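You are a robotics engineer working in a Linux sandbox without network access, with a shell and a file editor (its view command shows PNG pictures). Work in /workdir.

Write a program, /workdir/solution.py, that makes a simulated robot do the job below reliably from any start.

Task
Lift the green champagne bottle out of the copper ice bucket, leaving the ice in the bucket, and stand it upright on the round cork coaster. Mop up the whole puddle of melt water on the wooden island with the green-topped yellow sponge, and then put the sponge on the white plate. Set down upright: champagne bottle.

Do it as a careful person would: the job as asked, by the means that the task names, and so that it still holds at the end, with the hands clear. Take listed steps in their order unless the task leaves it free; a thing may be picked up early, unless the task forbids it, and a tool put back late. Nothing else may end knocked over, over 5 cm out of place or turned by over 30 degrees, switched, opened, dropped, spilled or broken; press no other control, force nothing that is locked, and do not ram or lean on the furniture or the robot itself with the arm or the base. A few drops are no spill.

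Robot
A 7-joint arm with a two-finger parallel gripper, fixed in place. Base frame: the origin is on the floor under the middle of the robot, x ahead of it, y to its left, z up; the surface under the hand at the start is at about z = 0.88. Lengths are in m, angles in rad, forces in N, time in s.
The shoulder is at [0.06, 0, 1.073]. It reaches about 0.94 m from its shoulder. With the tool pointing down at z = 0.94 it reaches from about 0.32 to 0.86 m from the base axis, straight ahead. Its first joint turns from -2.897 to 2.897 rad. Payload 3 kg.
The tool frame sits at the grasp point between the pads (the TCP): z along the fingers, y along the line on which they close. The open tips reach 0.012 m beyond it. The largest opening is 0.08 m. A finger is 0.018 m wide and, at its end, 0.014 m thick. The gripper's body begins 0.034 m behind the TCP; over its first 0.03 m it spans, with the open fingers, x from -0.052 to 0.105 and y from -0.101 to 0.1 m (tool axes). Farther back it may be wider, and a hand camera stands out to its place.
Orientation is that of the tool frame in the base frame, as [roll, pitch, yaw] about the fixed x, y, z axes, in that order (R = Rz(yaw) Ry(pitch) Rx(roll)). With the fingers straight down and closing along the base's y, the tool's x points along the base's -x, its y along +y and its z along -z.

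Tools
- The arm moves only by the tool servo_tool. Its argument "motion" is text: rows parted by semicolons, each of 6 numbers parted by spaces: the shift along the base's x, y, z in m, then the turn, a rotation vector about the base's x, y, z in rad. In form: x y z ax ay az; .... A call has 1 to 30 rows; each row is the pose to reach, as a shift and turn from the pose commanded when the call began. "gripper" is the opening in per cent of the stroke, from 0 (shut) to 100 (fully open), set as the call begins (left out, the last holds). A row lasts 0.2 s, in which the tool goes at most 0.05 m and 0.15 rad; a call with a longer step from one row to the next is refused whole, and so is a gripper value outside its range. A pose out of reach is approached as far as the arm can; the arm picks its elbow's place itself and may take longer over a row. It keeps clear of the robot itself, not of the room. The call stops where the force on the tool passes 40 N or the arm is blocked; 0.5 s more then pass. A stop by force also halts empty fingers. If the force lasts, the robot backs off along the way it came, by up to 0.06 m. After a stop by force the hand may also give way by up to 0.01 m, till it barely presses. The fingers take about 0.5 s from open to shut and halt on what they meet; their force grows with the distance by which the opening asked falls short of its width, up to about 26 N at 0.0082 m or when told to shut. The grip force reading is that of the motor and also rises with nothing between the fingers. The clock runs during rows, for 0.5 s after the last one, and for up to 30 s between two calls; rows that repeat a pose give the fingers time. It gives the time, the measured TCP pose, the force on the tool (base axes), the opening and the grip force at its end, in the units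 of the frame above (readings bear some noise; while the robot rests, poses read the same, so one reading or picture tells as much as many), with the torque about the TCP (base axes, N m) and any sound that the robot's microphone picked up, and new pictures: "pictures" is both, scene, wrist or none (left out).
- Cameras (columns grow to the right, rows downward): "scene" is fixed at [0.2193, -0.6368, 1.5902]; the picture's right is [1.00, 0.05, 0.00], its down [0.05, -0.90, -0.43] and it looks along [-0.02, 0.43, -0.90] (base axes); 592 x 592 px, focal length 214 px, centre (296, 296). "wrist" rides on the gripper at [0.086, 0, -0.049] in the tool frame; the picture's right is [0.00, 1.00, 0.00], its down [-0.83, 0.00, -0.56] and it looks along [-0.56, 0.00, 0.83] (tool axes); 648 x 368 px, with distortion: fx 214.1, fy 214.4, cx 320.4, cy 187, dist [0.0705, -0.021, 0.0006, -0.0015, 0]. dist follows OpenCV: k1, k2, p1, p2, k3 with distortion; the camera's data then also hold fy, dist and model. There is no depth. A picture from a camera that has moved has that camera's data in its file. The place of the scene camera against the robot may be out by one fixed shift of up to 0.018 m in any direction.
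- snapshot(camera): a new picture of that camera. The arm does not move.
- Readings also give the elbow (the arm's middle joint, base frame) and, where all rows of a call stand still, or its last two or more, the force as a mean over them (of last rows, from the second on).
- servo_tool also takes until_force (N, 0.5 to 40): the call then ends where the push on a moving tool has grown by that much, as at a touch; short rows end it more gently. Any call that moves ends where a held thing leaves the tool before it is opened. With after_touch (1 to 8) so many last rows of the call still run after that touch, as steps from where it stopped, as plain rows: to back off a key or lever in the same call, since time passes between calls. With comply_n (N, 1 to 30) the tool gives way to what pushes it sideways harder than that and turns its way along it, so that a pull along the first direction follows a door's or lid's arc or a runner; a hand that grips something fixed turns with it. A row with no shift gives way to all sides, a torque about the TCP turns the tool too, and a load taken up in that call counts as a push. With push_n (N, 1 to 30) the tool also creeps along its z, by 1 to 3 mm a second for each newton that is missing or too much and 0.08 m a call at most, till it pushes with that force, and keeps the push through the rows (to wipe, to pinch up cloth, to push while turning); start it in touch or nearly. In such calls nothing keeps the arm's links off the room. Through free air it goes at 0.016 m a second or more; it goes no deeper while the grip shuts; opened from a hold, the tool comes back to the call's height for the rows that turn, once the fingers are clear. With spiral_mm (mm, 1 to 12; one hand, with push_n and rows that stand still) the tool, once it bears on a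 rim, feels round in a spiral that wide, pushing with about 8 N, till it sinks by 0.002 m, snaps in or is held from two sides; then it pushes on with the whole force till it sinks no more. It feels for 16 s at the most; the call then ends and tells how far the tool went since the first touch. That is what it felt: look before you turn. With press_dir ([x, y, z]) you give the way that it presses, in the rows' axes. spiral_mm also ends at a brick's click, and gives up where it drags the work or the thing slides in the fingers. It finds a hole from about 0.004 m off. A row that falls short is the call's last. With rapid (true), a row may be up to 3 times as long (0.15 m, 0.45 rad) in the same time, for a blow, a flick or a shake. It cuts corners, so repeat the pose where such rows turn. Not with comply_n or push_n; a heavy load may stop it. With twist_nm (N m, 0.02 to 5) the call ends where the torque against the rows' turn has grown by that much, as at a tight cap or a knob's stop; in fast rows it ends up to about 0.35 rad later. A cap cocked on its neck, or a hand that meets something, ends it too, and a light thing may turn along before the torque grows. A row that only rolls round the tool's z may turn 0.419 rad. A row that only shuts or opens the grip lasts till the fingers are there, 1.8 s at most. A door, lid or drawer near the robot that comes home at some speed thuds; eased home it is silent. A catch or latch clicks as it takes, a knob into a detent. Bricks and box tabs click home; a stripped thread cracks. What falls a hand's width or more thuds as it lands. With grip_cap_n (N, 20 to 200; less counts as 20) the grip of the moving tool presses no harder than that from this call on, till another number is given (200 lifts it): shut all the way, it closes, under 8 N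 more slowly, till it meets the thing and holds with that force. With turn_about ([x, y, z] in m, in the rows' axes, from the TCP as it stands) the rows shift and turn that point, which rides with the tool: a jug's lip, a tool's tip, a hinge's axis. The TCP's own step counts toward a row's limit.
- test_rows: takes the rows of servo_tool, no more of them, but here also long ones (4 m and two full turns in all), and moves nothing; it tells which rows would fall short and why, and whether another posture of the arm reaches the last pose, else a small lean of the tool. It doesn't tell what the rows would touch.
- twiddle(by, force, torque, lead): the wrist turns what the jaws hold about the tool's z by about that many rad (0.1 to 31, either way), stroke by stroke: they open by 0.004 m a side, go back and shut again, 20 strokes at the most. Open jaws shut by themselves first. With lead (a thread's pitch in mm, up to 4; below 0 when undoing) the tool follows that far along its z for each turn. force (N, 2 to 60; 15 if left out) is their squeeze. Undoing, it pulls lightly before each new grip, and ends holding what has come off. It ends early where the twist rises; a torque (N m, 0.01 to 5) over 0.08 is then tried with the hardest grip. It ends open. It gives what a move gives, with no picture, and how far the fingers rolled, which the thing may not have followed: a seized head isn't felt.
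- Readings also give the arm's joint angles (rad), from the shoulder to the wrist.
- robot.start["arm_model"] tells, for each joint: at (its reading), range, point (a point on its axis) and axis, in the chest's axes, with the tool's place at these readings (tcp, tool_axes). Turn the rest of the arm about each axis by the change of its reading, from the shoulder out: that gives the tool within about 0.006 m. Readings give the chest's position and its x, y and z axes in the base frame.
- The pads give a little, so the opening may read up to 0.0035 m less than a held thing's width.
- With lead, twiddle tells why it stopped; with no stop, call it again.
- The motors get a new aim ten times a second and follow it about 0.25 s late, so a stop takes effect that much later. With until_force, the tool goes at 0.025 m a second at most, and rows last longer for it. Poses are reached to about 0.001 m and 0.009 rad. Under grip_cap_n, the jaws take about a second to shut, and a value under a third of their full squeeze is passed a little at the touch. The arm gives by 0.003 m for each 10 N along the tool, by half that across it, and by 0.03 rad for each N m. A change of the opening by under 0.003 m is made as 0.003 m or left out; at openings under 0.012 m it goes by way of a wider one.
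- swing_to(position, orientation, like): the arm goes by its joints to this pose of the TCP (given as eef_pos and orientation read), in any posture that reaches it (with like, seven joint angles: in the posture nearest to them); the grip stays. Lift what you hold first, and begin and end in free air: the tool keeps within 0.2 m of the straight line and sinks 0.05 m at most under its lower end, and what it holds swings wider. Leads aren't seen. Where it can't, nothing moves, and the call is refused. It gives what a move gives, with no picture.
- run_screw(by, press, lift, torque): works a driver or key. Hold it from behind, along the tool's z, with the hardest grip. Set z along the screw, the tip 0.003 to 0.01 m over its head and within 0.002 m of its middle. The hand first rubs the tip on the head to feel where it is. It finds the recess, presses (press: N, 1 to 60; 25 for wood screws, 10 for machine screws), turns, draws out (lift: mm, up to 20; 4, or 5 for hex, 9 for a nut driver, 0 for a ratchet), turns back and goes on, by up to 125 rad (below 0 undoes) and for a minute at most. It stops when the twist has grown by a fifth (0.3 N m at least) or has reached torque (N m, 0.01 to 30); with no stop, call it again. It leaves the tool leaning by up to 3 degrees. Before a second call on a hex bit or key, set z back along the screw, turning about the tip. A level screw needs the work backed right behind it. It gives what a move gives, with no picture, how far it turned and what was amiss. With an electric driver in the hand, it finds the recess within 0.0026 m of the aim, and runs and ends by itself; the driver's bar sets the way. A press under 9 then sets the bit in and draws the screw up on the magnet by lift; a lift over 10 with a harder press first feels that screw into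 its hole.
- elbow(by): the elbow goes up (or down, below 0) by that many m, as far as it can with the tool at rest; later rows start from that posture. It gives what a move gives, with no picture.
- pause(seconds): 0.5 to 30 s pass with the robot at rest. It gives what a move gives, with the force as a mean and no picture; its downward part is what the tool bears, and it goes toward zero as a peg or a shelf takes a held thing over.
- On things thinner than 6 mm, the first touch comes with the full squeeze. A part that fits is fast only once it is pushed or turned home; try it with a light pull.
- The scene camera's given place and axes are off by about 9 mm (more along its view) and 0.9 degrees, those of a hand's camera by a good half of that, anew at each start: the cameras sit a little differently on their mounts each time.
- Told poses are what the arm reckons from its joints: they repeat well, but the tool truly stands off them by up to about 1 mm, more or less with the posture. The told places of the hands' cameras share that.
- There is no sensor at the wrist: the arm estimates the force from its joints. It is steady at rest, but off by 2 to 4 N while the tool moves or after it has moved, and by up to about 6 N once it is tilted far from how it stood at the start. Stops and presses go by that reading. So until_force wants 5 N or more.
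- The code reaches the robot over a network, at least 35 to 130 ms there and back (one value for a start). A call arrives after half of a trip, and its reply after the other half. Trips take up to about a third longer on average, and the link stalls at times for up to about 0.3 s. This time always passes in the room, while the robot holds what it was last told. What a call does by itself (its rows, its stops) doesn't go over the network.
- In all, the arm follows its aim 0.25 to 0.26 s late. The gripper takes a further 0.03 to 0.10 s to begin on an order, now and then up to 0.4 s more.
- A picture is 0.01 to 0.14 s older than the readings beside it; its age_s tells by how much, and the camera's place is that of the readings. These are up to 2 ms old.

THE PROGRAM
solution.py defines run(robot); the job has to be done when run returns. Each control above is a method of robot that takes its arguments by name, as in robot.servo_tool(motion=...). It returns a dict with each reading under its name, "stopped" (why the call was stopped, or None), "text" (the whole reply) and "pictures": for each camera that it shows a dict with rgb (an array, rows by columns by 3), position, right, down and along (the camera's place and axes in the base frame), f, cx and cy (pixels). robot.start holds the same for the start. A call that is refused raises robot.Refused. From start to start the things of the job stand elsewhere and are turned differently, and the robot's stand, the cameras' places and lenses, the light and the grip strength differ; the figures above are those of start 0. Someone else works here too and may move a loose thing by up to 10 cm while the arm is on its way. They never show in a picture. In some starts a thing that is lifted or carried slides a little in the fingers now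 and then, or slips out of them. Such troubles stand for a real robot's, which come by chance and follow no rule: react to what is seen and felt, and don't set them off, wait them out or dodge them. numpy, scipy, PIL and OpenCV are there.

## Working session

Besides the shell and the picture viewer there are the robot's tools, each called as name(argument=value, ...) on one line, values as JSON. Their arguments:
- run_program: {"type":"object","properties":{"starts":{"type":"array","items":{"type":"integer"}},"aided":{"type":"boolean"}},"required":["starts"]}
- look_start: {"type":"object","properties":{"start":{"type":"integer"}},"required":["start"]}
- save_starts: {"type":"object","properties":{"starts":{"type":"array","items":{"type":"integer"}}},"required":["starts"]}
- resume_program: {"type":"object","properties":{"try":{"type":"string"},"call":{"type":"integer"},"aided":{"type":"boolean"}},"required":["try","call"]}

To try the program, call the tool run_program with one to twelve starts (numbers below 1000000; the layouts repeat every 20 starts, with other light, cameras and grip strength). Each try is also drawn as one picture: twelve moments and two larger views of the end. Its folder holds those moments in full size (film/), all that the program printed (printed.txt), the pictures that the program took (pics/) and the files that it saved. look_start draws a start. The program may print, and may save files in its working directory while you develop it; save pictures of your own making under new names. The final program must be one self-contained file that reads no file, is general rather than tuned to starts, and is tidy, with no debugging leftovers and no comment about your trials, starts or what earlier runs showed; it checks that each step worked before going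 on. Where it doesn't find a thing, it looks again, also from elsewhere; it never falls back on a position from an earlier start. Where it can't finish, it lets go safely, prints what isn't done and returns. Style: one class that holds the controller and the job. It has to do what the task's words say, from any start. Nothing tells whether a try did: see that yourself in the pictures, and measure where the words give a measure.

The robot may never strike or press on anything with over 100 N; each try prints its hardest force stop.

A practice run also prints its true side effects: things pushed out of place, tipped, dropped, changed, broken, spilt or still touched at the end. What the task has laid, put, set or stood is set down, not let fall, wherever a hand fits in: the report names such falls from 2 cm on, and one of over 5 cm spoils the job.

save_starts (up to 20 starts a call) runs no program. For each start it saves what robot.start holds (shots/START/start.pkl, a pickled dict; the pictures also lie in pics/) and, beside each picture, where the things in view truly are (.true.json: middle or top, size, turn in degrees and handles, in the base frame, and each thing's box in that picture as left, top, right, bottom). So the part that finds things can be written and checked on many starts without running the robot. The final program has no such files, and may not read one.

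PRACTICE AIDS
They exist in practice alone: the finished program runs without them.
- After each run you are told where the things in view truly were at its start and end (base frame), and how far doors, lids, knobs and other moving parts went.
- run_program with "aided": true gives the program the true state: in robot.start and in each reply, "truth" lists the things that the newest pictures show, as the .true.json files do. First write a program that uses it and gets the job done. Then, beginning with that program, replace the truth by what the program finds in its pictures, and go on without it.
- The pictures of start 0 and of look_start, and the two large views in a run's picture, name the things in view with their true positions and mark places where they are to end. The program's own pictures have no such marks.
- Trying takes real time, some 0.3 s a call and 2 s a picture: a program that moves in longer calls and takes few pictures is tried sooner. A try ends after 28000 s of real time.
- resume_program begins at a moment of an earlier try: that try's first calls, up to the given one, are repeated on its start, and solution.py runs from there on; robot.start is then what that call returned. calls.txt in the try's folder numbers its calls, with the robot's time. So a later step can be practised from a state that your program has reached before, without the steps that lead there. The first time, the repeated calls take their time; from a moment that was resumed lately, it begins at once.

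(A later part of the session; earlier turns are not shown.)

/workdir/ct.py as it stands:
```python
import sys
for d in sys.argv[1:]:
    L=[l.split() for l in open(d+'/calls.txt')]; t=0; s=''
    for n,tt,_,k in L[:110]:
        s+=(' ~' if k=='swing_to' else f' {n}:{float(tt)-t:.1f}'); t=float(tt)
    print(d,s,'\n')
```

```bash
cd /workdir && sed -n 200,620p solution.py
```

```text
                if alive.any():
                    joints[alive], arrived = self.solve(joints[alive], pos[alive], rot[alive], 2)
                    room = np.where(arrived, self.leeway(joints[alive], posts), -1)
                    least[alive] = np.minimum(least[alive], room)
        return least

    def plan(self, path_of, ranges, posts, price=lambda *choice: 0):
        """Pick the free choices of a tool path, and the posture to enter it in, for most leeway.

        path_of(*choice) lists the poses (position, axes) that are joined by straight moves, and
        price(*choice) is what speaks against a choice. A tight path is searched for more often.
        """
        plans = []
        for enough in [2 * ROOMY] + [ROOMY] * 2 + [ROOMY / 2] * 12:
            plans.append(self.evolve(path_of, ranges, posts, price))
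            best = max(plans, key=lambda plan: (min(plan.room, 0.75 * ROOMY), -plan.cost))
            if best.room > enough:
                break
        return best

    def evolve(self, path_of, ranges, posts, price):
        """One random search. An elbow that is swung far out is held less exactly and needs more room."""
        low, high = np.array(ranges, float).T
        choices = self.random.uniform(low, high, (700, len(low)))
        swivel = self.random.normal(0, 0.85, len(choices))
        joints = self.random.uniform(*self.limits.T, (len(choices), 7))
        joints[:, 0] = self.bearing(path_of(*choices.T)[0][0].T) + swivel
        joints[:, 1] = self.random.uniform(-0.6, 0.9, len(choices))
        joints[:, 2], joints[:, 3] = -swivel, 1.8
        joints[:60] = self.joints
        best = SimpleNamespace(room=-1, cost=np.inf)
        for spread, rounds in ((1, 22), (1, 8), (0.8, 8), (0.6, 8), (0.4, 6), (0.25, 6), (0.12, 6), (0, 6)):
            joints, valid = self.solve(joints, *path_of(*choices.T)[0], rounds)
            valid &= np.abs(joints[:, 2]) < 1.9
            if not valid.any():
                break
            joints, choices = joints[valid], choices[valid]
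            room = self.follow(joints, path_of(*choices.T)[1:], posts) - 0.006 * np.abs(joints[:, 2])
            cost = (0.08 * np.exp(-np.maximum(room, -0.1) / 0.02) + price(*choices.T)
                    + 0.0012 * np.abs(joints - self.joints).sum(1))
            order = np.argsort(cost)[:25]
            top = order[0]
            best = SimpleNamespace(room=room[top], cost=cost[top], joints=joints[top],
                                   choice=choices[top], path=path_of(*choices[top]))
            order = np.resize(order, 130)
            change = spread * (np.arange(len(order)) >= 5)[:, None]
            joints = joints[order] + change * self.random.normal(0, 0.25, (len(order), 7))
            step = np.minimum(0.25 * (high - low), 0.3) * self.random.normal(0, 1, choices[order].shape)
            choices = np.clip(choices[order] + change * step, low, high)
        return best

    def route(self, goal, posts):
        """Postures to pass on a clear way to a goal posture, or None. A load is kept low."""
        ends = np.array([self.joints, goal])
        count, parts = 90, np.linspace(0, 1, 14)[1:, None]

        def rate(vias):
            nodes = np.concatenate([np.tile(ends[0], (len(vias), 1, 1)), vias,
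                                    np.tile(ends[1], (len(vias), 1, 1))], 1)
            legs = np.diff(nodes, axis=1)
            joints = (nodes[:, :-1, None] + legs[:, :, None] * parts).reshape(-1, 7)
            arm = self.forward(joints)
            room = self.travel_room(joints, posts, arm).reshape(len(vias), -1)
            wanted = (at_ends + 0.05 * np.abs(joints[:, None] - ends).max(2)).min(1)
            lack = (np.minimum(wanted, 0.04).reshape(room.shape) - room).max(1)
            tool = arm.pos.reshape(len(vias), -1, 3)
            cost = (0.3 * np.linalg.norm(legs, axis=2).sum(1)
                    + np.linalg.norm(np.diff(tool, axis=1), axis=2).sum(1)
                    + 40 * np.maximum(0.06 - room, 0).mean(1) + 200 * np.maximum(lack, 0)
                    + 600 * np.maximum(least - room.min(1), 0)
                    + (8 * tool[..., 2].mean(1) if self.tilt is not None else 0))
            best = cost.argmin()
            return vias[best], lack[best] if room[best].min() > least - 0.002 else 1

        at_ends = self.travel_room(ends, posts, self.forward(ends)) - 0.002
        least = min(*at_ends, 0.02)
        direct = ends[0] + np.array([[[1 / 3], [2 / 3]]]) * (ends[1] - ends[0])
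        if rate(direct)[1] <= 0:
            return [goal]
        for attempt in range(5):
            share = np.sort(self.random.uniform(-0.25, 1.25, (4 * count, 2)).clip(0, 1)).reshape(-1, 1)
            vias = ends[0] + share * (ends[1] - ends[0])
            vias += self.random.normal(0, 0.15 * attempt, vias.shape)
            arm = self.forward(vias)
            lift = self.random.normal(0, 0.05, arm.pos.shape)
            lift[:, 2] += np.repeat(self.random.uniform(-0.05, 0.35, 4 * count), 2)
            best, lack = rate(self.solve(vias, arm.pos + lift, arm.rot, 5)[0].reshape(-1, 2, 7))
            for spread in (0.2, 0.15, 0.1, 0.1, 0.06, 0.04):
                noise = self.random.normal(0, spread, (count, 2, 7))
                noise *= self.random.random((count, 2, 7)) < 0.4
                noise[0] = 0
                best, lack = rate(np.clip(best + noise, *self.limits.T))
            if lack <= 0.005 * (attempt + 1):
                return [*best, goal]
        return None

    def travel_room(self, joints, posts, arm):
        """Leeway under way, where the hand and the sponge also pass over the flat things."""
        hand = self.balls(arm)[:, len(ARM_BALLS):, 2] - HAND_BALLS[:, 3]
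        room = np.minimum(self.leeway(joints, posts, arm), hand.min(1) - TABLE_Z - 0.03)
        if self.tilt is not None:
            sag = np.abs(arm.rot[:, 2] @ self.aim(0, self.tilt).T) @ [0.045, 0.03, SPONGE_HOLD]
            room = np.min([room, self.gap(arm.pos[:, None], 0.055, posts),
                           arm.pos[:, 2] - sag - TABLE_Z - 0.015], 0)
        return room

    # ------------------------------------------------------------------ moving

    def note(self, reply):
        """Take over the readings of a reply."""
        self.reply = reply
        self.pos = np.array(reply["eef_pos"])
        self.rot = Rotation.from_euler("xyz", reply["orientation"]).as_matrix()
        self.joints = np.array(reply["joint angles"])
        self.force = np.array(reply["ft_force"])
        self.width, self.squeeze = reply["gripper_width"], reply["grasp_force"]
        self.stopped = reply["stopped"]
        if reply.get("heard"):
            self.sounds.append(str(reply["heard"]))

    def send(self, rows, **options):
        motion = "; ".join(" ".join(f"{value:.5f}" for value in row) for row in rows)
        self.note(self.robot.servo_tool(motion=motion, **options))
        return not self.stopped

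    def glide(self, pos, rot=None, speed=0.15, **options):
        """Move the tool along a straight line, easing in and out. True unless it was stopped."""
        rot = self.rot if rot is None else rot
        while True:
            move = np.r_[pos - self.pos, self.turn_between(self.rot, rot)]
            seconds = max(np.linalg.norm(move[:3]) / speed, np.linalg.norm(move[3:]) / 0.45)
            count = int(seconds / 0.2) + 2
            time = np.linspace(0, 1, min(count, 29) + 1)[1:]
            share = np.r_[time * time * (3 - 2 * time), 1] * min(1, 29 / count)
            before = self.joints
            if not self.send(share[:, None] * move, **options):
                return False
            if count <= 29 or np.abs(self.joints - before).max() < 0.02:
                return True

    def grip(self, opening, **options):
        """Set the jaws' opening (m) and give them time to get there."""
        self.send(np.zeros((5, 6)), gripper=float(np.clip(opening / OPEN, 0, 1) * 100), **options)

    def swing(self, goal):
        """Go to a posture by the joints, round the tall things. True once it is there."""
        for stride in (0.7, 0.45, 1.0, 0.3):
            way = self.route(goal, self.posts())
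            if way is None:
                return False
            try:
                for node in way:
                    hops = int(np.abs((node - self.joints) * [1, 1, 1, 1, .7, .7, .3]).max() / stride) + 1
                    for joints in np.linspace(self.joints, node, hops + 1)[1:]:
                        arm = self.forward(joints)
                        self.note(self.robot.swing_to(
                            position=arm.pos[0].tolist(), like=joints.tolist(),
                            orientation=Rotation.from_matrix(arm.rot[0]).as_euler("xyz").tolist()))
                        if self.stopped:
                            return False
                return True
            except self.robot.Refused:
                continue
        return False

    def enter(self, plan):
        """Swing to the first pose of a plan, provided that the plan leaves room."""
        return plan.room > SCANT and self.swing(plan.joints)

    # ------------------------------------------------------------------ pictures

    def look(self, camera="wrist"):
        """Take a picture once the arm is at rest."""
        self.send(np.zeros((1, 6)), pictures=camera)
        return self.view(camera)

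    def view(self, camera):
        """A picture of the newest reply, with its colours restated to be free of brightness."""
        picture = self.reply["pictures"][camera]
        log = np.log(self.blur(picture["rgb"], 0.7) + 6)
        view = SimpleNamespace(
            on_hand=camera == "wrist", origin=np.array(picture["position"]),
            axes=np.array([picture[name] for name in ("right", "down", "along")]),
            focal=np.array([picture["f"], picture.get("fy", picture["f"])]),
            centre=np.array([picture["cx"], picture["cy"]]), lens=picture.get("dist", np.zeros(5)),
            light=log[..., 0], red=log[..., 0] - log[..., 1], yellow=log[..., 1] - log[..., 2],
            clear=np.ones(log.shape[:2], np.float32))
        if view.on_hand:
            half = self.width / 2
            finger = np.array([(x, y, z) for x in (-0.02, 0.018) for y, z in (
                (half - 0.008, 0.018), (half + 0.022, 0.018), (half - 0.008, -0.04), (half + 0.04, -0.04))])
            solids = [finger, finger * [1, -1, 1]]
            if self.tilt is not None:
                box = [(x, y, z) for x in (-0.05, 0.05) for y in (-0.035, 0.035) for z in (-0.03, 0.012)]
                solids.append(box @ self.aim(0, self.tilt))
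            view = self.without(view, [self.pos + solid @ self.rot.T for solid in solids])
            view.clear[-25:] = 0
        view.green = (view.red < -0.09) & (view.yellow > 0.12)
        view.wood = ((view.red > 0.08) & (view.red < 0.65) & (view.yellow > 0.12)
                     & (view.yellow > 0.9 * view.red) & (view.light > 4.2) & (view.clear > 0))
        return view

    def without(self, view, solids):
        """The view with some convex solids, given by points on them, blanked out."""
        view = SimpleNamespace(**{**vars(view), "clear": view.clear.copy()})
        for points in solids:
            points = points[(points - view.origin) @ view.axes[2] > 0.02]
            if len(points):
                cv2.fillConvexPoly(view.clear, cv2.convexHull(np.int32(self.project(view, points))), 0)
        return view

    def unhidden(self, views, through_glass=False):
        """The views without what the tall things hide."""
        cones = [(self.bucket, (0.092, 0), (0.118, BUCKET_HEIGHT + 0.004)),
                 (self.bottle, (0.045, 0), (0.045, 0.15)), (self.bottle, (0.04, 0.15), (0.02, BOTTLE_HEIGHT))]
        if not through_glass:
            cones += [(glass, (0.027, 0.1), (0.038, GLASS_HEIGHT)) for glass in self.glasses]
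        solids = [np.vstack([foot + radius * SPOKES + height * UP for radius, height in np.linspace(low, high, 8)])
                  for foot, low, high in cones if foot is not None]
        return [self.without(view, solids) for view in views]

    def camera(self, view):
        """Where a picture was taken from, put right by what is known of the camera's mount."""
        if not view.on_hand:
            return view.origin, view.axes
        return (view.origin + self.mount[:3] @ view.axes,
                Rotation.from_rotvec(self.mount[3:]).as_matrix() @ view.axes)

    def project(self, view, points):
        origin, axes = self.camera(view)
        x, y, depth = np.moveaxis(((points - origin) @ axes.T).astype(np.float32), -1, 0)
        x, y = x / np.maximum(depth, 1e-3), y / np.maximum(depth, 1e-3)
        k1, k2, p1, p2 = np.float32(view.lens[:4])
        square = np.minimum(x * x + y * y, 3)
        scale = 1 + square * (k1 + square * k2) + 2 * np.clip(p1 * y + p2 * x, -0.01, 0.01)
        return (np.stack([x * scale + p2 * square, y * scale + p1 * square], -1)
                * np.float32(view.focal) + np.float32(view.centre))

    def sample(self, view, points, *layers):
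        """Values of picture layers at a 2-D array of places; zero outside the picture."""
        image = np.asarray(layers[0] if len(layers) == 1 else np.dstack(layers), np.float32)
        return cv2.remap(image, self.project(view, points), None, cv2.INTER_LINEAR)

    @staticmethod
    def grid(centre, reach, step, z=TABLE_Z):
        """Places on a level square round a centre, as rows along x by columns along y."""
        offsets = step * np.arange(-round(reach / step), round(reach / step) + 1)
        return np.stack(np.broadcast_arrays(centre[0] + offsets[:, None], centre[1] + offsets, z), -1)

    @staticmethod
    def blur(image, sigma, weight=None):
        if weight is None:
            return cv2.GaussianBlur(np.float32(image), (0, 0), sigma)
        return (cv2.GaussianBlur(np.float32(image * weight), (0, 0), sigma)
                / (cv2.GaussianBlur(np.float32(weight), (0, 0), sigma) + 1e-6))

    @staticmethod
    def patches(mask, least):
        """Masks of the connected patches of at least so many cells, without thin spurs."""
        labels, count = ndimage.label(cv2.morphologyEx(np.uint8(mask), cv2.MORPH_OPEN, np.ones((3, 3))))
        sizes = np.bincount(labels.ravel())
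        return [labels == label for label in range(1, count + 1) if sizes[label] >= least]

    def calibrate(self, views):
        """Find how the hand's camera sits on its mount: the wood's grain has to match in all views."""
        places = self.area(None, 0.005)
        for sigma in (6, 3, 1.5, 0.8):
            grains, seen = [], []
            for view in views:
                wood = ndimage.binary_erosion(view.wood, iterations=4)
                grain = self.blur(view.light, sigma, wood) - self.blur(view.light, 3 * sigma, wood)
                grains.append(grain / np.sqrt(self.blur(grain ** 2, 6 * sigma, wood) + 1e-5))
                seen.append(self.sample(view, places, wood) > 0.99)

            def mismatch(mount):
                self.mount = mount
                maps = [self.sample(view, places, grain) for view, grain in zip(views, grains)]
                return np.concatenate([mount / 0.005] + [(maps[a] - maps[b])[seen[a] & seen[b]]
                                                         for a in range(len(views)) for b in range(a)])

            def slopes(mount):
                return np.array([mismatch(mount + step) - mismatch(mount - step)
                                 for step in 0.001 * np.eye(6)]).T / 0.002

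            fit = optimize.least_squares(mismatch, self.mount, slopes, loss="cauchy", x_scale=0.005, max_nfev=15)
            self.mount = fit.x

    # ------------------------------------------------------------------ finding things

    def on_island(self, places, margin=0.0):
        sides = self.island[[1, 3]] - self.island[0]
        offsets = np.abs((places[..., :2] - self.island.mean(0)) @ self.unit(sides).T)
        return np.all(offsets < np.linalg.norm(sides, axis=1) / 2 - margin, -1)

    def area(self, near, step, z=TABLE_Z):
        """Places to search: those about a point, or else the whole island."""
        return self.grid(self.island.mean(0), 0.66, step, z) if near is None else self.grid(near, 0.18, step, z)

    def match(self, views, places, rings, evidence, spokes, solid):
        """Mean vote for a round thing at each place.

        evidence() votes on the colours that each spoke meets on the rings (radius, height); NaN
        abstains. Of a solid thing only the side towards the camera votes.
        """
        total, count = 0, 0.15 * len(views) * len(spokes)
        for view in views:
            layers = np.dstack([view.light, view.red, view.yellow, view.clear])
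            for spoke in spokes:
                values = np.array([self.sample(view, places + radius * spoke + height * UP, layers)
                                   for radius, height in rings])
                seen = values[..., 3].min(0) > 0.99
                if solid:
                    seen &= (view.origin - places) @ spoke > 0.03
                colours = [SimpleNamespace(light=light, red=red, yellow=yellow, white=light - red - yellow)
                           for light, red, yellow, _ in np.moveaxis(values, -1, 1)]
                vote = np.where(seen, np.clip(evidence(*colours), -0.3, 1), np.nan)
                total, count = total + np.nan_to_num(vote), count + np.isfinite(vote)
        return total / count

    def locate(self, views, places, rings, evidence, solid=False):
        """The best few (score, point) for a round thing: picked among the places, then refined."""
        coarse = self.match(views, places, rings, evidence, SPOKES[::2], solid)
        coarse[~self.on_island(places)] = -1
        step, found = places[1, 0, 0] - places[0, 0, 0], []
        for _ in range(5):
            peak = places[np.unravel_index(coarse.argmax(), coarse.shape)]
            coarse[np.linalg.norm(places - peak, axis=2) < 0.05] = -1
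            close = self.grid(peak, 3 * step, step / 5, peak[2])
            score = self.match(views, close, rings, evidence, SPOKES, solid)
            weight = np.maximum(score - 0.85 * score.max(), 0) + 1e-12
            found.append((score.max(), np.average(close.reshape(-1, 3), 0, weight.ravel())))
        return found

    @staticmethod
    def best(found, least):
        score, point = max(found, key=lambda entry: entry[0], default=(least, None))
        return point if score > least else None

    def find_island(self, views):
        """Corners of the solid stretch of wood that the pictures agree on best."""
        places = self.grid(self.shoulder, 1.4, 0.01)
        votes = sum(self.sample(view, places, view.wood) > 0.5 for view in views)
        solid = ndimage.binary_opening(votes > len(views) // 5, iterations=6)
        labels, count = ndimage.label(ndimage.binary_dilation(solid, iterations=8))
        if not count:
            return None
        label = 1 + np.argmax(ndimage.sum(votes ** 4, labels, np.arange(count) + 1))
        return cv2.boxPoints(cv2.minAreaRect(np.float32(places[solid & (labels == label)][:, :2])))

    def find_bucket(self, views):
        def bright_rim(inside, rim, outside):
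            return (2 * rim.white - inside.white - outside.white) / 0.5

        rings = [(radius, BUCKET_HEIGHT) for radius in (0.103, 0.11, 0.118)]
        return self.best(self.locate(views, self.area(None, 0.005), rings, bright_rim), 0.33)

    def find_bottle(self, views, near=None):
        """The bottle's foot, from the dark blue collar between its gold foil and its green glass."""
        def dark_collar(foil, collar, glass):
            return np.min([(foil.light - collar.light) / 0.7, (foil.yellow - collar.yellow) / 0.4,
                           (glass.yellow - collar.yellow + 0.04) / 0.2, (collar.red - glass.red + 0.03) / 0.15], 0)

        def beside_bucket(point):
            return self.bucket is None or np.linalg.norm(point - self.bucket) > 0.135

        rings = [(0.0235, 0.197), (0.0295, 0.181), (0.04, 0.16)]
        if near is not None:
            return self.best(self.locate(views, self.grid(near, 0.1, 0.003, near[2]), rings, dark_collar, True), 0.35)
        found = self.locate(views, self.area(None, 0.004, COASTER_Z), rings, dark_collar, True)
        found = [(score, point) for score, point in found if beside_bucket(point)]
        if self.bucket is not None:
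            found += self.locate(views, self.grid(self.bucket, 0.1, 0.003, BUCKET_FLOOR_Z), rings, dark_collar, True)
        return self.best(found, 0.15)

    def find_glasses(self, views):
        """Feet of the tall glasses, of which little shows but a thin dark rim. None is forgotten."""
        def dark_rim(inside, rim, outside):
            return (np.minimum(inside.light, outside.light) - rim.light - 0.01) / 0.04

        rings = [(radius, GLASS_HEIGHT) for radius in (0.0224, 0.0264, 0.0304)]
        found = self.locate(self.unhidden(views, through_glass=True), self.area(None, 0.003), rings, dark_rim)
        least = max(0.22, *(0.42 * score for score, _ in found))
        glasses = [point for score, point in found if score > least]
        if len(glasses) < len(self.glasses):
            glasses += [old for old in self.glasses if all(np.linalg.norm(old - new) > 0.03 for new in glasses)]
        return glasses or None

    def cork_discs(self, views, near=None):
        """Likely places of the coaster. Cork is paler than wood, except where the wood glares."""
        def cork_edge(inside, outside):
            cork = np.min([(inside.yellow - 0.2) / 0.08, (0.55 - inside.yellow) / 0.08, (inside.red - 0.1) / 0.05], 0)
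            vote = np.minimum((inside.white - outside.white - 0.05) / 0.15, cork)
            return np.where((outside.yellow < 0.43) & (cork > 0) & (vote < 0.5), np.nan, vote)

        places = self.area(near, 0.005, COASTER_Z)
        return self.locate(self.unhidden(views), places, [(0.045, 0), (0.056, 0)], cork_edge)

    def find_coaster(self, views):
        return self.best(self.cork_discs(views), 0.5)

    def find_plate(self, views, near=None):
        def white_edge(inside, outside):
            vote = np.minimum((inside.white - outside.white - 0.08) / 0.25, (0.2 - abs(inside.yellow)) / 0.1)
            return np.where(np.minimum(inside.red, outside.red) < -0.15, np.nan, vote)

        places = self.area(near, 0.006, PLATE_Z)
        return self.best(self.locate(self.unhidden(views), places, [(0.095, 0.013), (0.105, 0.013)], white_edge), 0.45)

    def find_sponge(self, views, near=None):
        """Middle of the sponge's underside and the heading of its length, from its green top.

        Its height is the one at which the views agree best, unless a point near it is given.
        """
        views, found = self.unhidden(views), []
        for base in np.arange(TABLE_Z, TABLE_Z + 0.03, 0.007) if near is None else near[2:3]:
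            places = self.area(near, 0.0015, base + SPONGE_SIZE[2])
            votes = sum(self.sample(view, places, view.green * view.clear, view.clear) for view in views)
            share = votes[..., 0] / np.maximum(votes[..., 1], 1) * self.on_island(places)
            for patch in self.patches(share > 0.55, 1000):
                corners = cv2.boxPoints(cv2.minAreaRect(np.float32(places[patch][:, :2])))
                short, long = sorted(corners[[1, 3]] - corners[0], key=np.linalg.norm)
```

```bash
cd /workdir && sed -n 620,1083p solution.py
```

```text
                short, long = sorted(corners[[1, 3]] - corners[0], key=np.linalg.norm)
                if np.abs(np.linalg.norm([long, short], axis=1) - SPONGE_SIZE[:2]).max() < 0.018:
                    about = share[ndimage.maximum_filter(patch, 21)]
                    found.append((np.average(about, weights=about) - 1.5 * (base - TABLE_Z),
                                  np.r_[corners.mean(0), base, np.arctan2(long[1], long[0])]))
        return self.best(found, 0.6)

    def find_puddle(self, views):
        """Points of the patch that greys the wood in all views and, unlike glare, has a sharp edge."""
        places = self.area(None, 0.003)
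        samples = np.array([self.sample(view, places, view.yellow, view.clear * ~view.green)
                            for view in self.unhidden(views)])
        seen = samples[..., 1] > 0.99
        bare = (seen.sum(0) > 1) & self.on_island(places, 0.04)
        for thing, radius in [(self.coaster, 0.056), (self.plate, 0.115), (self.sponge, 0.04),
                              *((glass, 0.045) for glass in self.glasses)]:
            if thing is not None:
                bare &= np.linalg.norm(places[..., :2] - thing[:2], axis=2) > radius
        if not bare.any():
            return None
        tint = self.blur((samples[..., 0] * seen).max(0), 0.7)
        tint /= np.median(tint[bare])
        bare &= ndimage.minimum_filter(tint, 7) > 0.25
        inner = ndimage.minimum_filter(seen, (1, 3, 3))
        slopes = (np.gradient(samples[..., 0], axis=(1, 2)) * inner).sum(1) / (inner.sum(0) + 0.5)
        slope, found = ndimage.maximum_filter(np.hypot(*(self.blur(part, 1.2) for part in slopes)), 3), []
        for level in np.arange(0.6, 0.9, 0.05):
            for patch in self.patches(bare & (tint < level), 150):
                edge = slope[patch & ~ndimage.binary_erosion(patch)]
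                found.append((np.percentile(edge, 15) * min(1, patch.sum() / 400), places[patch][:, :2]))
        return self.best(found, 0.012)

    def find_drops(self, views):
        """Points where sharp grey specks are left in and about the puddle; None if it is not in view."""
        places = self.grid(self.puddle.mean(0), np.ptp(self.puddle, axis=0).max(), 0.001)
        distance = spatial.KDTree(self.puddle).query(places[..., :2])[0]
        strength, looks = np.full(distance.shape, np.inf), 0
        for view in self.unhidden(views):
            foam = view.green | (view.yellow - 1.9 * view.red > np.median(view.yellow - 1.9 * view.red) + 0.2)
            foam = ndimage.maximum_filter(ndimage.binary_opening(foam, iterations=3), 21)
            yellow, clear = np.moveaxis(self.sample(view, places, view.yellow, view.clear * ~foam), 2, 0)
            seen = clear > 0.99
            dip = (self.blur(yellow, 3, seen) - self.blur(yellow, 1.2, seen)) * seen
            strength[seen] = np.minimum(strength, ndimage.maximum_filter(dip, 3))[seen]
            looks += seen
        if np.isinf(strength[distance < 0.003]).mean() > 0.05:
            return None
        wet = (looks > 0) & (strength > np.where(looks > 1, 0.026, 0.042)) & (distance < 0.015)
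        return places[wet & (wet.sum() > 20)][:, :2]

    # ------------------------------------------------------------------ looking round

    def posts(self, with_bottle=True):
        """The tall things as upright cylinders (x, y, radius, top); a ring fence till they are known."""
        if self.bottle is None or self.bucket is None:
            top = BUCKET_FLOOR_Z + BOTTLE_HEIGHT
            return [(*self.around(angle, 0.62), 0.26, top) for angle in np.arange(0, 2 * np.pi, 0.35)]
        posts = [(*glass[:2], 0.036, TABLE_Z + GLASS_HEIGHT) for glass in self.glasses]
        posts += [(*self.bucket[:2], 0.114, TABLE_Z + BUCKET_HEIGHT), (*self.bucket[:2], 0.135, TABLE_Z + 0.195)]
        x, y, foot = self.bottle
        return posts + with_bottle * [(x, y, 0.045, foot + 0.19), (x, y, 0.026, foot + BOTTLE_HEIGHT)]

    def around(self, bearing, reach):
        return self.shoulder[:2] + reach * np.array([np.cos(bearing), np.sin(bearing)])

    def look_from(self, bearing, reach, turn, tilt):
        """A picture from high above the island, or None if the hand does not get there."""
        place = np.r_[self.around(bearing, reach), TABLE_Z + 0.53]

        def path_of(x, y, z, skew):
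            return [(place + np.stack([x, y, z], -1), self.aim(bearing + turn + skew, tilt))]

        plan = self.plan(path_of, [(-0.1, 0.1), (-0.1, 0.1), (-0.04, 0.02), (-0.4, 0.4)], self.posts(),
                         lambda x, y, z, skew: 0.2 * np.sqrt(x * x + y * y + z * z) + 0.02 * abs(skew))
        return self.look() if self.enter(plan) else None

    def peek(self, point, slant=0.3, unlike=None):
        """A close picture of a point, clear of the fingers and from another side than a given view."""
        def path_of(heading, tilt, away):
            rot = self.aim(heading, tilt)
            return [(point - rot @ [0.086, 0, -0.049] - away[..., None] * (rot @ [-0.17, 0, 0.985]), rot)]

        def price(heading, tilt, away):
            alike = 0 if unlike is None else np.maximum(self.aim(heading, 0)[..., 1] @ unlike.axes[0], 0.2)
            return 0.15 * away + 0.03 * abs(tilt - slant) + 0.03 * alike

        plan = self.plan(path_of, [(-4, 4), (slant - 0.5, max(slant, 0.7)), (0.22, 0.45)], self.posts(), price)
        return self.look() if self.enter(plan) else None

    def peek_twice(self, point, slant, other_slant):
        """Close pictures of a point from two sides, as far as the hand gets there."""
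        first = self.peek(point, slant)
        return [view for view in (first, self.peek(point, other_slant, first)) if view is not None]

    def read(self, views, names):
        """Note where some things are in a set of views, and name those that were found."""
        found = set()
        for name in names:
            place = getattr(self, "find_" + name)(views)
            if place is not None:
                setattr(self, name, place)
                found.add(name)
        return found

    def survey(self, *needed):
        """Look over the island, again from elsewhere while a needed thing is missing. True if none is."""
        missing = set(needed)
        for aside, further in ((0, 0), (0, 0.04), (0.2, 0.08), (-0.2, -0.05)):
            ahead = self.bearing(self.pos if self.island is None else self.island.mean(0))
            views = [self.look_from(ahead + aside + side, reach + further, turn, tilt)
                     for side, reach, turn, tilt in STANDS]
            views = [view for view in views if view is not None]
            if len(views) < 3:
                continue
            if not self.mount.any():
                if not self.read(views, ["island"]) or abs(self.bearing(self.island.mean(0)) - ahead) > 0.15:
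                    continue
                self.calibrate(views)
            missing -= self.read(views, LOOSE_THINGS + ("puddle" in missing) * ("puddle",))
            if "bottle" in missing and self.bucket is not None:
                views = self.peek_twice(self.bucket + 0.27 * UP, 0.95, 0.95)
                missing -= self.read(views, ["bottle"] * bool(views))
            if not missing:
                return True
        print("Not found:", ", ".join(sorted(missing)))
        return False

    # ------------------------------------------------------------------ the bottle

    def at_neck(self, foot, heading, rise=0.0, lean=0.0, back=0.0):
        """Pose of the hand about the neck of a bottle that is raised above a place."""
        rot = self.aim(heading, LEVEL + lean)
        height = np.interp(self.width, NECK_WIDTHS, NECK_HEIGHTS)
        return foot + rise * UP + rot @ [height, 0, NECK_DEPTH - back], rot

    def stations(self, goal, heading, turn):
        """Stages (foot, heading, rise) that take the bottle over all that stands in its way."""
        line = np.linspace(self.bottle[:2], goal[:2], 30)
        tops = [top for x, y, radius, top in self.posts(with_bottle=False)
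                if np.linalg.norm(line - (x, y), axis=1).min() < radius + 0.06]
        high = max([top + 0.058 for top in tops] + [goal[2] + 0.028])
        return [(self.bottle, heading, high - self.bottle[2])] + [
            (goal, heading + turn, min(rise, high - goal[2])) for rise in (np.inf, 0.06, 0.014)]

    def way_to(self, goal, heading, turn):
        """Poses that carry the lifted bottle to a place, set it down and leave it."""
        put = goal, heading + turn
        return [self.at_neck(*station, LEAN) for station in self.stations(goal, heading, turn)] + [
            self.at_neck(*put), self.at_neck(*put, 0.01, back=0.04), self.at_neck(*put, 0.17, back=0.05)]

    def plan_bottle(self):
        def path_of(heading, turn):
            take = self.bottle, heading
            return [self.at_neck(*take, 0.03, back=0.1), self.at_neck(*take), self.at_neck(*take, LIFT_OFF, LEAN),
                    *self.way_to(self.coaster, heading, turn)]

        ahead = self.bearing(self.bottle)
        return self.plan(path_of, [(ahead - 2, ahead + 2), (-2, 2)], self.posts(with_bottle=False),
                         lambda heading, turn: 0.003 * abs(turn) + 0.002 * abs(heading - ahead))

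    def holds_bottle(self):
        """Whether the jaws are about the neck and the arm bears the bottle's weight."""
        return 0.02 < self.width < 0.05 and self.force[2] < self.unladen - 8

    def lift_off(self, heading):
        """Grip the neck and ease the bottle off its place. False unless its weight is felt, and steadily."""
        self.unladen = self.force[2]
        self.grip(0)
        if self.width <= 0.029:
            return False
        for rise, lean, change in ((0.01, LEAN / 3, 35), (LIFT_OFF, LEAN, 9)):
            pose = self.at_neck(self.bottle, heading, rise, lean)
            if not (self.glide(*pose, speed=0.018, until_force=change) and self.holds_bottle()):
                return False
        return True

    def carry(self, goal, turn):
        """Bring the held bottle to just above a place. If it is stopped on the way across, it goes back."""
        def reach(station, speed=0.055, **options):
            return self.glide(*self.at_neck(*station, LEAN), speed, **options) and self.holds_bottle()

        up, across, down, close = self.stations(goal, self.heading(), turn)
        if not reach(up):
            return False
        if not reach(across):
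            reach(up)
            return False
        self.bottle = goal
        return reach(down) and reach(close, 0.025, until_force=12)

    def follow_coaster(self, before):
        """Take the bottle after the coaster if the scene camera shows it clearly where no disc was."""
        known = [self.coaster] + [point for score, point in before if score > 0.25]
        was = self.best(before, 0.65)
        now = self.best(self.cork_discs([self.look("scene")], self.coaster), 0.7)
        if now is None or np.linalg.norm(known - now, axis=1).min() < 0.03:
            return
        goal = now if was is None or np.linalg.norm(was - self.coaster) > 0.05 else self.coaster + now - was
        turns = np.linspace(-1.2, 1.2, 25)
        rooms = self.follow([self.joints] * len(turns), self.way_to(goal, self.heading(), turns),
                            self.posts(with_bottle=False))
        choice = np.argmax(np.minimum(rooms, 2 * ROOMY) - 0.005 * np.abs(turns))
        if rooms[choice] > ROOMY / 2 and np.linalg.norm(goal - self.coaster) < 0.13:
            self.coaster = goal
            self.carry(goal, turns[choice])

    def set_down(self):
        """Right the held bottle just over its place and lower it till its weight is borne.

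        A bottle that has slid touches early, and it leans less than the hand does.
        """
        place = self.bottle, self.heading()
        if self.glide(*self.at_neck(*place, 0.014, LEAN), speed=0.015, until_force=10) and self.width > 0.031:
            sway = np.interp(self.width, (0.031, 0.034), (-0.005, 0.005))
            self.glide(*self.at_neck(*place, 0.003, back=sway), speed=0.015, until_force=20)
        if self.rot[2, 2] > 0.6 * LEAN:
            pos, rot = self.at_neck(*place, lean=LEAN / 2, back=-0.01)
            self.glide(self.pos + 0.007 * UP, speed=0.02)
            self.glide(np.r_[pos[:2], self.pos[2]], rot, speed=0.02)
        for _ in range(60):
            if self.force[2] > self.unladen - 5 or not self.send([[0, 0, -0.0015, 0, 0, 0]]):
                break

    def leave_bottle(self):
        """Open the fingers, draw them back from the neck as far as there is room, and rise."""
        self.grip(OPEN)
        back = -self.aim(self.heading(), LEVEL)[:, 2]
        clear = self.pos + 0.004 * UP + np.linspace(0.035, 0.075, 5)[:, None] * back
        over = clear + 0.015 * back
        over[:, 2] = self.bottle[2] + BOTTLE_HEIGHT + 0.07
        rooms = self.follow([self.joints] * len(clear), [(clear, self.rot), (over, self.rot)],
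                            self.posts(with_bottle=False))
        choice = np.flatnonzero(rooms > ROOMY).max(initial=0)
        self.glide(clear[choice], speed=0.04)
        self.glide(over[choice])

    def move_bottle(self, fussy):
        """One go at taking the bottle by its neck to the coaster; it is put back if it sits badly."""
        plan = self.plan_bottle()
        if not self.enter(plan):
            return
        discs = self.cork_discs([self.look("scene")], self.coaster)
        seen = self.find_bottle([self.look()], self.bottle)
        if seen is None or np.linalg.norm(seen - self.bottle) > 0.015:
            return
        self.bottle, (heading, turn) = (self.bottle + seen) / 2, plan.choice
        self.glide(*self.at_neck(self.bottle, heading, back=-0.005), speed=0.04)
        sits_well = self.lift_off(heading) and self.width > 0.0315
        if (sits_well if fussy else self.holds_bottle()) and self.carry(self.coaster, turn):
            self.follow_coaster(discs)
        if self.holds_bottle():
            self.set_down()
        self.leave_bottle()

    def stand_bottle(self):
        """Move the bottle till the pictures show it upright on the coaster."""
        if any(thing is None for thing in (self.bucket, self.bottle, self.coaster)):
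            return False
        for fussy in [True] * 3 + [False] * 4:
            self.move_bottle(fussy)
            if not self.survey("bottle"):
                return False
            if np.linalg.norm(self.bottle - self.coaster) < (0.014 if fussy else 0.02):
                return True
        return False

    # ------------------------------------------------------------------ the sponge

    def plan_grasp(self, tilt):
        """A path straight down on the sponge, with its width centred between the finger tips."""
        across = self.aim(self.sponge[3], 0)[:, 1]

        def path_of(side, skew, roll):
            rot = self.aim(self.sponge[3] + np.pi * (side > 0) + skew, tilt, roll)
            spot = self.sponge[:3] - 0.01 * (rot[..., 2] @ across)[..., None] * across
            return [(spot + (SPONGE_HOLD + rise) * UP, rot) for rise in (0.06, 0)]

        return self.plan(path_of, [(-1, 1), (-0.33, 0.33), (-0.15, 0.15)], self.posts(),
                         lambda side, skew, roll: 0.15 * skew ** 2 + 0.4 * roll ** 2)

    def plan_wipe(self, tilt, drops=None):
        """A path that sets the sponge on the puddle's middle and takes it round the edge.

        Drops that were left are passed over with the sponge's very middle, and pressed harder.
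        """
        wet, inset, press = (self.puddle, (0.023, 0.008), 0.002) if drops is None else (drops, 0, 0.004)
        lap = [(0, 1), (1, 0.8), (1, -0.8), (0, -1), (-1, -0.8), (-1, 0.8), (0, 1), (0, 0)]

        def path_of(heading):
            rot, flat = self.aim(heading, tilt), self.aim(heading, 0)
            local = wet @ flat[..., :2, :2]
            low, high = local.min(-2), local.max(-2)
            sweep = np.maximum((high - low) / 2 - inset, 0.012)
            spots = [np.einsum("...ij,...j->...i", flat[..., :2], (low + high) / 2 + sweep * corner)
                     + (TABLE_Z + SPONGE_HOLD - press) * UP for corner in [(0, 0), *lap]]
            return [(spot, rot) for spot in [spots[0] + 0.06 * UP, *spots]]

        return self.plan(path_of, [(-4, 4)], self.posts())

    def plan_plate(self, tilt):
        flat = self.aim(self.bearing(self.plate), 0)

        def path_of(heading, lean, roll, out, aside):
            rise = SPONGE_HOLD + 0.002 + 0.03 * (abs(lean) + abs(roll))
            spot = self.plate + np.stack([out, aside, -rise], -1) @ flat.T
            return [(spot + lift * UP, self.aim(heading, tilt + lean, roll)) for lift in (0.05, 0)]

        def price(heading, lean, roll, out, aside):
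            off = np.hypot(out, aside)
            return 0.1 * (lean ** 2 + roll ** 2) + 7 * off ** 2 + 2 * np.maximum(off - 0.025, 0)

        return self.plan(path_of, [(-4, 4), (-0.2, 0.2), (-0.25, 0.25), (-0.05, 0), (-0.02, 0.02)], self.posts(), price)

    def sponge_share(self, view, tilt, below=0.0):
        """How much of the space between the fingers, or of that below them, shows the sponge's top."""
        patch = self.grid((0, 0), 1, 0.25, SPONGE_SIZE[2] - SPONGE_HOLD) * [0.03, min(self.width / 3, 0.018), 1]
        places = self.pos - below * UP + patch @ self.aim(0, tilt) @ self.rot.T
        green, inside = self.sample(view, places, view.green, np.ones_like(view.green)).sum((0, 1))
        return green / max(inside, 1)

    def holds_sponge(self, view=None):
        """Whether the sponge is still felt and seen in the hand; if it is not, the hand opens."""
        if self.tilt is not None and (self.sponge_share(view or self.look(), self.tilt) < 0.3 or self.squeeze < 2):
            self.tilt = self.sponge = None
            self.grip(OPEN)
        return self.tilt is not None

    def pick_tilt(self, uses):
        """The tilt of the fingers that suits the grasp and the uses, or as many of the first ones as can be."""
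        rooms = []
        for tilt in SPONGE_TILTS:
            rooms.append([planner(tilt).room for planner in (self.plan_grasp, *uses)])
            if min(rooms[-1]) > 1.5 * ROOMY:
                break
        if np.min(rooms, 1).max() < ROOMY / 2:
            rooms = np.array(rooms)[:, :2]
        return SPONGE_TILTS[np.min(rooms, 1).argmax()]

    def take_sponge(self, *uses):
        """Have the sponge in the hand; if it is not where it was last seen, look for it again."""
        if self.holds_sponge():
            return True
        for attempt in range(4):
            if (attempt or self.sponge is None) and not self.survey("sponge"):
                break
            tilt = self.pick_tilt(uses)
            plan = self.plan_grasp(tilt)
            if not self.enter(plan) or self.sponge_share(self.look(), tilt, below=0.06) < 0.85:
                continue
            above, spot = plan.path
            if self.glide(*spot, speed=0.05) and self.sponge_share(self.look(), tilt) > 0.85:
                self.grip(SPONGE_SQUEEZE)
                self.tilt = tilt
            self.glide(*above, speed=0.08)
            if self.holds_sponge():
                return True
        return False

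    def lay_sponge(self, above):
        """Open the fingers about the sponge, which rests on something, and lift them off it."""
        self.grip(OPEN)
        self.tilt = self.sponge = None
        self.glide(*above, speed=0.06)

    def park_sponge(self):
        """Lay a held sponge down at a free place: that of the puddle, or else where it was taken."""
        for planner in [self.plan_wipe] * (self.puddle is not None) + [self.plan_grasp]:
            if self.tilt is None:
                return
            plan = planner(self.tilt)
            if self.enter(plan):
                self.glide(*plan.path[1], speed=0.05)
                self.lay_sponge(plan.path[0])

    def see_drops(self):
        """Water in close pictures from two sides, which glare differently; None if they miss the place."""
        return self.find_drops(self.peek_twice(np.r_[self.puddle.mean(0), TABLE_Z], 0.3, 0.55))

    def wipe(self, drops):
        """Take the held sponge round the puddle, or round some drops, both ways. True if that went well."""
        plan = self.plan_wipe(self.tilt, drops)
        if not (self.enter(plan) and self.holds_sponge()):
            return False
        above, *spots = plan.path
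        wiped = all(self.glide(*spot, speed=0.05) for spot in spots + spots[-2::-1])
        self.glide(np.r_[self.pos[:2], above[0][2]], speed=0.08)
        return wiped and self.holds_sponge()

    def mop(self):
        """Wipe over the whole puddle, then over what is left of it, till no water is seen."""
        def dry(drops):
            return drops is not None and not len(drops)

        if (self.puddle is None or dry(self.see_drops())) and not self.survey("puddle"):
            return False
        uses, left = [self.plan_wipe] + [self.plan_plate] * (self.plate is not None), None
        for _ in range(6):
            if not self.take_sponge(*uses):
                return False
            left = self.see_drops() if self.wipe(left) else None
            if dry(left):
                return True
        return False

    def plate_stayed(self, view):
        """Whether a close picture shows the plate where it was; a new place of it is noted."""
        seen = self.find_plate([view], self.plate)
        if seen is None:
            inside = self.plate + 0.075 * SPOKES[None]
            return self.sample(view, inside, view.wood & (view.red > 0.2)).sum() < 3
        moved, self.plate = np.linalg.norm(seen - self.plate), seen
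        return moved < 0.012

    def put_sponge_away(self):
        """Lay the sponge on the plate and see that it lies there."""
        for _ in range(5):
            if self.plate is None or not self.take_sponge(self.plan_plate):
                return False
            plan = self.plan_plate(self.tilt)
            if not self.enter(plan):
                self.park_sponge()
                continue
            above, spot = plan.path
            view = self.look()
            if not self.holds_sponge(view):
                continue
            if not (self.plate_stayed(view) and self.glide(*spot, speed=0.04) and self.plate_stayed(self.look())):
                self.glide(*above, speed=0.06)
                self.survey("plate")
                continue
            self.lay_sponge(above)
            if self.sponge_on_plate():
                return True
        return False

    def sponge_on_plate(self):
        view = self.peek(self.plate)
        if view is not None and self.plate_stayed(view):
            self.sponge = self.find_sponge([view], self.plate)
        if self.sponge is None and not self.survey("sponge", "plate"):
            return False
        return np.linalg.norm(self.sponge[:2] - self.plate[:2]) < 0.055

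    # ------------------------------------------------------------------ the job

    def run(self):
        self.island = self.find_island([self.view("scene"), self.view("wrist")])
        if self.pos[2] < TABLE_Z + 0.46:
            self.glide(np.r_[self.pos[:2], TABLE_Z + 0.47])
        self.survey(*LOOSE_THINGS, "puddle")
        steps = (("standing the bottle on the coaster", self.stand_bottle),
                 ("mopping up the puddle", self.mop),
                 ("putting the sponge on the plate", self.put_sponge_away))
        undone = [name for name, step in steps if not step()]
        self.park_sponge()
        if self.pos[2] < TABLE_Z + 0.12:
            self.peek(np.r_[self.pos[:2], TABLE_Z + 0.05])
        print("Not done: " + "; ".join(undone) if undone else "All steps done.")
        if self.sounds:
            print("Something may have come to harm. Heard:", "; ".join(self.sounds))


def run(robot):
    ChampagneJob(robot).run()
```

View /workdir/pics/a.png

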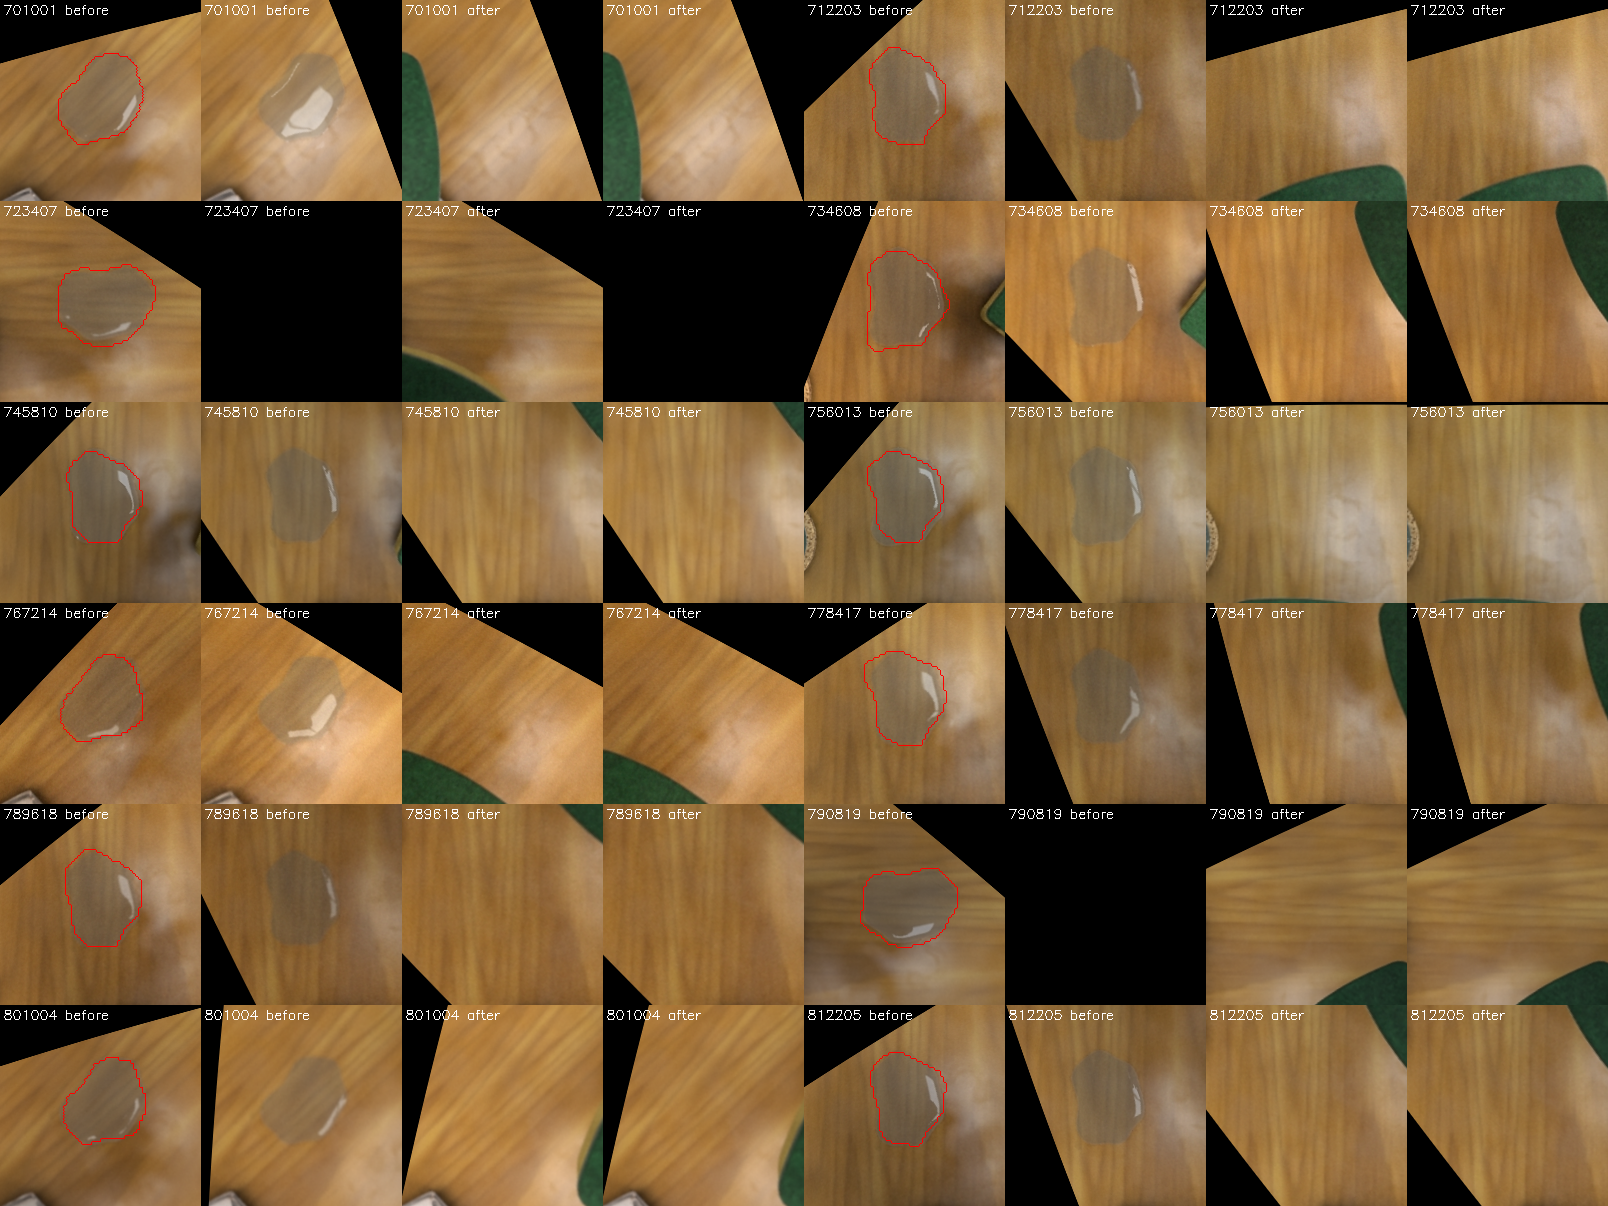

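```bash
cd /workdir && for d in runs/050_*; do echo "$d: $(cat $d/printed.txt | tr '\n' '|')"; done; python ct.py runs/050_start801004 runs/050_start745810 runs/050_start734608; ls runs/050_start723407/pics | tail -30
```

```text
runs/050_start701001: All steps done.|
runs/050_start712203: All steps done.|
runs/050_start723407: All steps done.|
runs/050_start734608: All steps done.|
runs/050_start745810: All steps done.|
runs/050_start756013: All steps done.|
runs/050_start767214: All steps done.|
runs/050_start778417: All steps done.|
runs/050_start789618: All steps done.|
runs/050_start790819: All steps done.|
runs/050_start801004: All steps done.|
runs/050_start812205: All steps done.|
runs/050_start801004  1:1.4 ~ ~ 4:0.7 ~ 6:1.5 ~ 8:0.8 ~ 10:0.8 ~ ~ 13:0.8 ~ 15:0.8 ~ ~ ~ 19:0.8 20:0.9 21:3.9 22:2.0 23:2.2 24:1.6 25:3.3 26:3.8 27:0.7 28:0.8 29:0.8 30:0.8 31:0.7 32:3.1 33:3.7 34:2.2 ~ ~ ~ ~ 39:1.6 ~ ~ 42:0.8 ~ 44:0.8 ~ 46:0.8 ~ ~ 49:0.8 ~ 51:0.8 ~ ~ ~ 55:0.8 56:0.9 57:3.9 58:1.8 59:2.2 60:3.1 61:4.0 62:5.9 63:5.0 64:3.2 65:0.7 66:1.4 67:3.4 68:0.7 69:0.8 70:2.8 71:3.0 72:2.2 ~ ~ ~ 76:0.8 ~ 78:0.8 ~ 80:0.8 ~ 82:0.8 ~ ~ 85:0.7 ~ 87:0.7 ~ 89:0.8 ~ 91:0.8 ~ ~ ~ ~ 96:0.8 97:2.2 98:0.7 99:2.6 100:1.8 101:0.8 ~ ~ ~ 105:0.7 106:2.5 107:1.5 108:1.6 109:2.0 110:1.5 

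runs/050_start745810  1:1.6 ~ ~ 4:0.7 ~ 6:0.8 ~ 8:0.8 ~ 10:0.8 ~ ~ 13:1.4 ~ ~ 16:0.7 ~ ~ ~ ~ 21:0.7 22:0.9 23:3.9 24:2.7 25:2.1 26:3.0 27:3.9 28:6.0 29:4.9 30:3.1 31:0.8 32:1.2 33:3.4 34:0.7 35:0.8 36:0.7 37:2.6 38:3.0 39:2.8 ~ ~ ~ 43:0.8 ~ ~ 46:0.8 ~ 48:0.7 ~ 50:0.7 ~ ~ 53:0.7 ~ 55:0.7 ~ 57:0.7 ~ 59:0.8 ~ ~ ~ 63:0.7 64:2.2 65:0.7 66:1.8 67:1.7 68:0.8 ~ ~ ~ 72:0.8 73:2.3 74:1.8 75:1.5 76:2.0 77:1.5 78:1.5 79:2.0 80:1.5 81:1.6 82:1.5 83:1.6 84:1.9 85:1.5 86:1.6 87:1.9 88:1.6 89:1.7 90:1.7 91:0.8 ~ 93:0.7 ~ 95:0.8 96:0.8 ~ ~ ~ 100:0.7 101:1.3 ~ ~ 104:0.7 ~ ~ 107:0.8 ~ 109:0.7 ~ 

runs/050_start734608  1:1.4 ~ ~ 4:0.8 ~ 6:0.8 ~ 8:0.8 ~ 10:0.8 ~ ~ 13:0.8 ~ 15:1.5 ~ ~ 18:0.8 ~ 20:1.6 ~ 22:1.6 ~ 24:0.8 ~ ~ 27:1.6 ~ 29:0.7 ~ ~ ~ ~ ~ 35:0.8 36:0.9 37:3.8 38:2.0 39:2.4 40:3.0 41:4.8 42:5.4 43:4.9 44:2.6 45:0.8 46:1.3 47:1.4 48:2.6 49:0.8 50:0.9 51:1.0 52:0.8 53:1.5 54:0.8 55:0.8 56:0.8 57:0.8 58:0.9 59:0.7 60:0.9 61:0.7 62:0.8 63:3.1 64:3.0 65:2.2 ~ ~ ~ ~ 70:0.8 ~ ~ 73:0.7 ~ 75:0.8 ~ 77:0.8 ~ ~ 80:1.6 ~ 82:0.8 ~ 84:0.8 ~ 86:0.8 ~ ~ ~ 90:0.8 91:2.2 92:0.8 93:2.0 94:1.8 95:0.8 ~ ~ ~ 99:0.8 100:2.4 101:1.8 102:1.4 103:2.4 104:1.6 105:1.6 106:2.4 107:1.6 108:1.8 109:1.8 110:1.4 

061_wrist.json
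061_wrist.png
063_wrist.json
063_wrist.png
066_wrist.json
066_wrist.png
068_wrist.json
068_wrist.png
073_wrist.json
073_wrist.png
075_wrist.json
075_wrist.png
079_wrist.json
079_wrist.png
085_wrist.json
085_wrist.png
107_wrist.json
107_wrist.png
109_wrist.json
109_wrist.png
111_wrist.json
111_wrist.png
112_wrist.json
112_wrist.png
117_wrist.json
117_wrist.png
119_wrist.json
119_wrist.png
124_wrist.json
124_wrist.png
```

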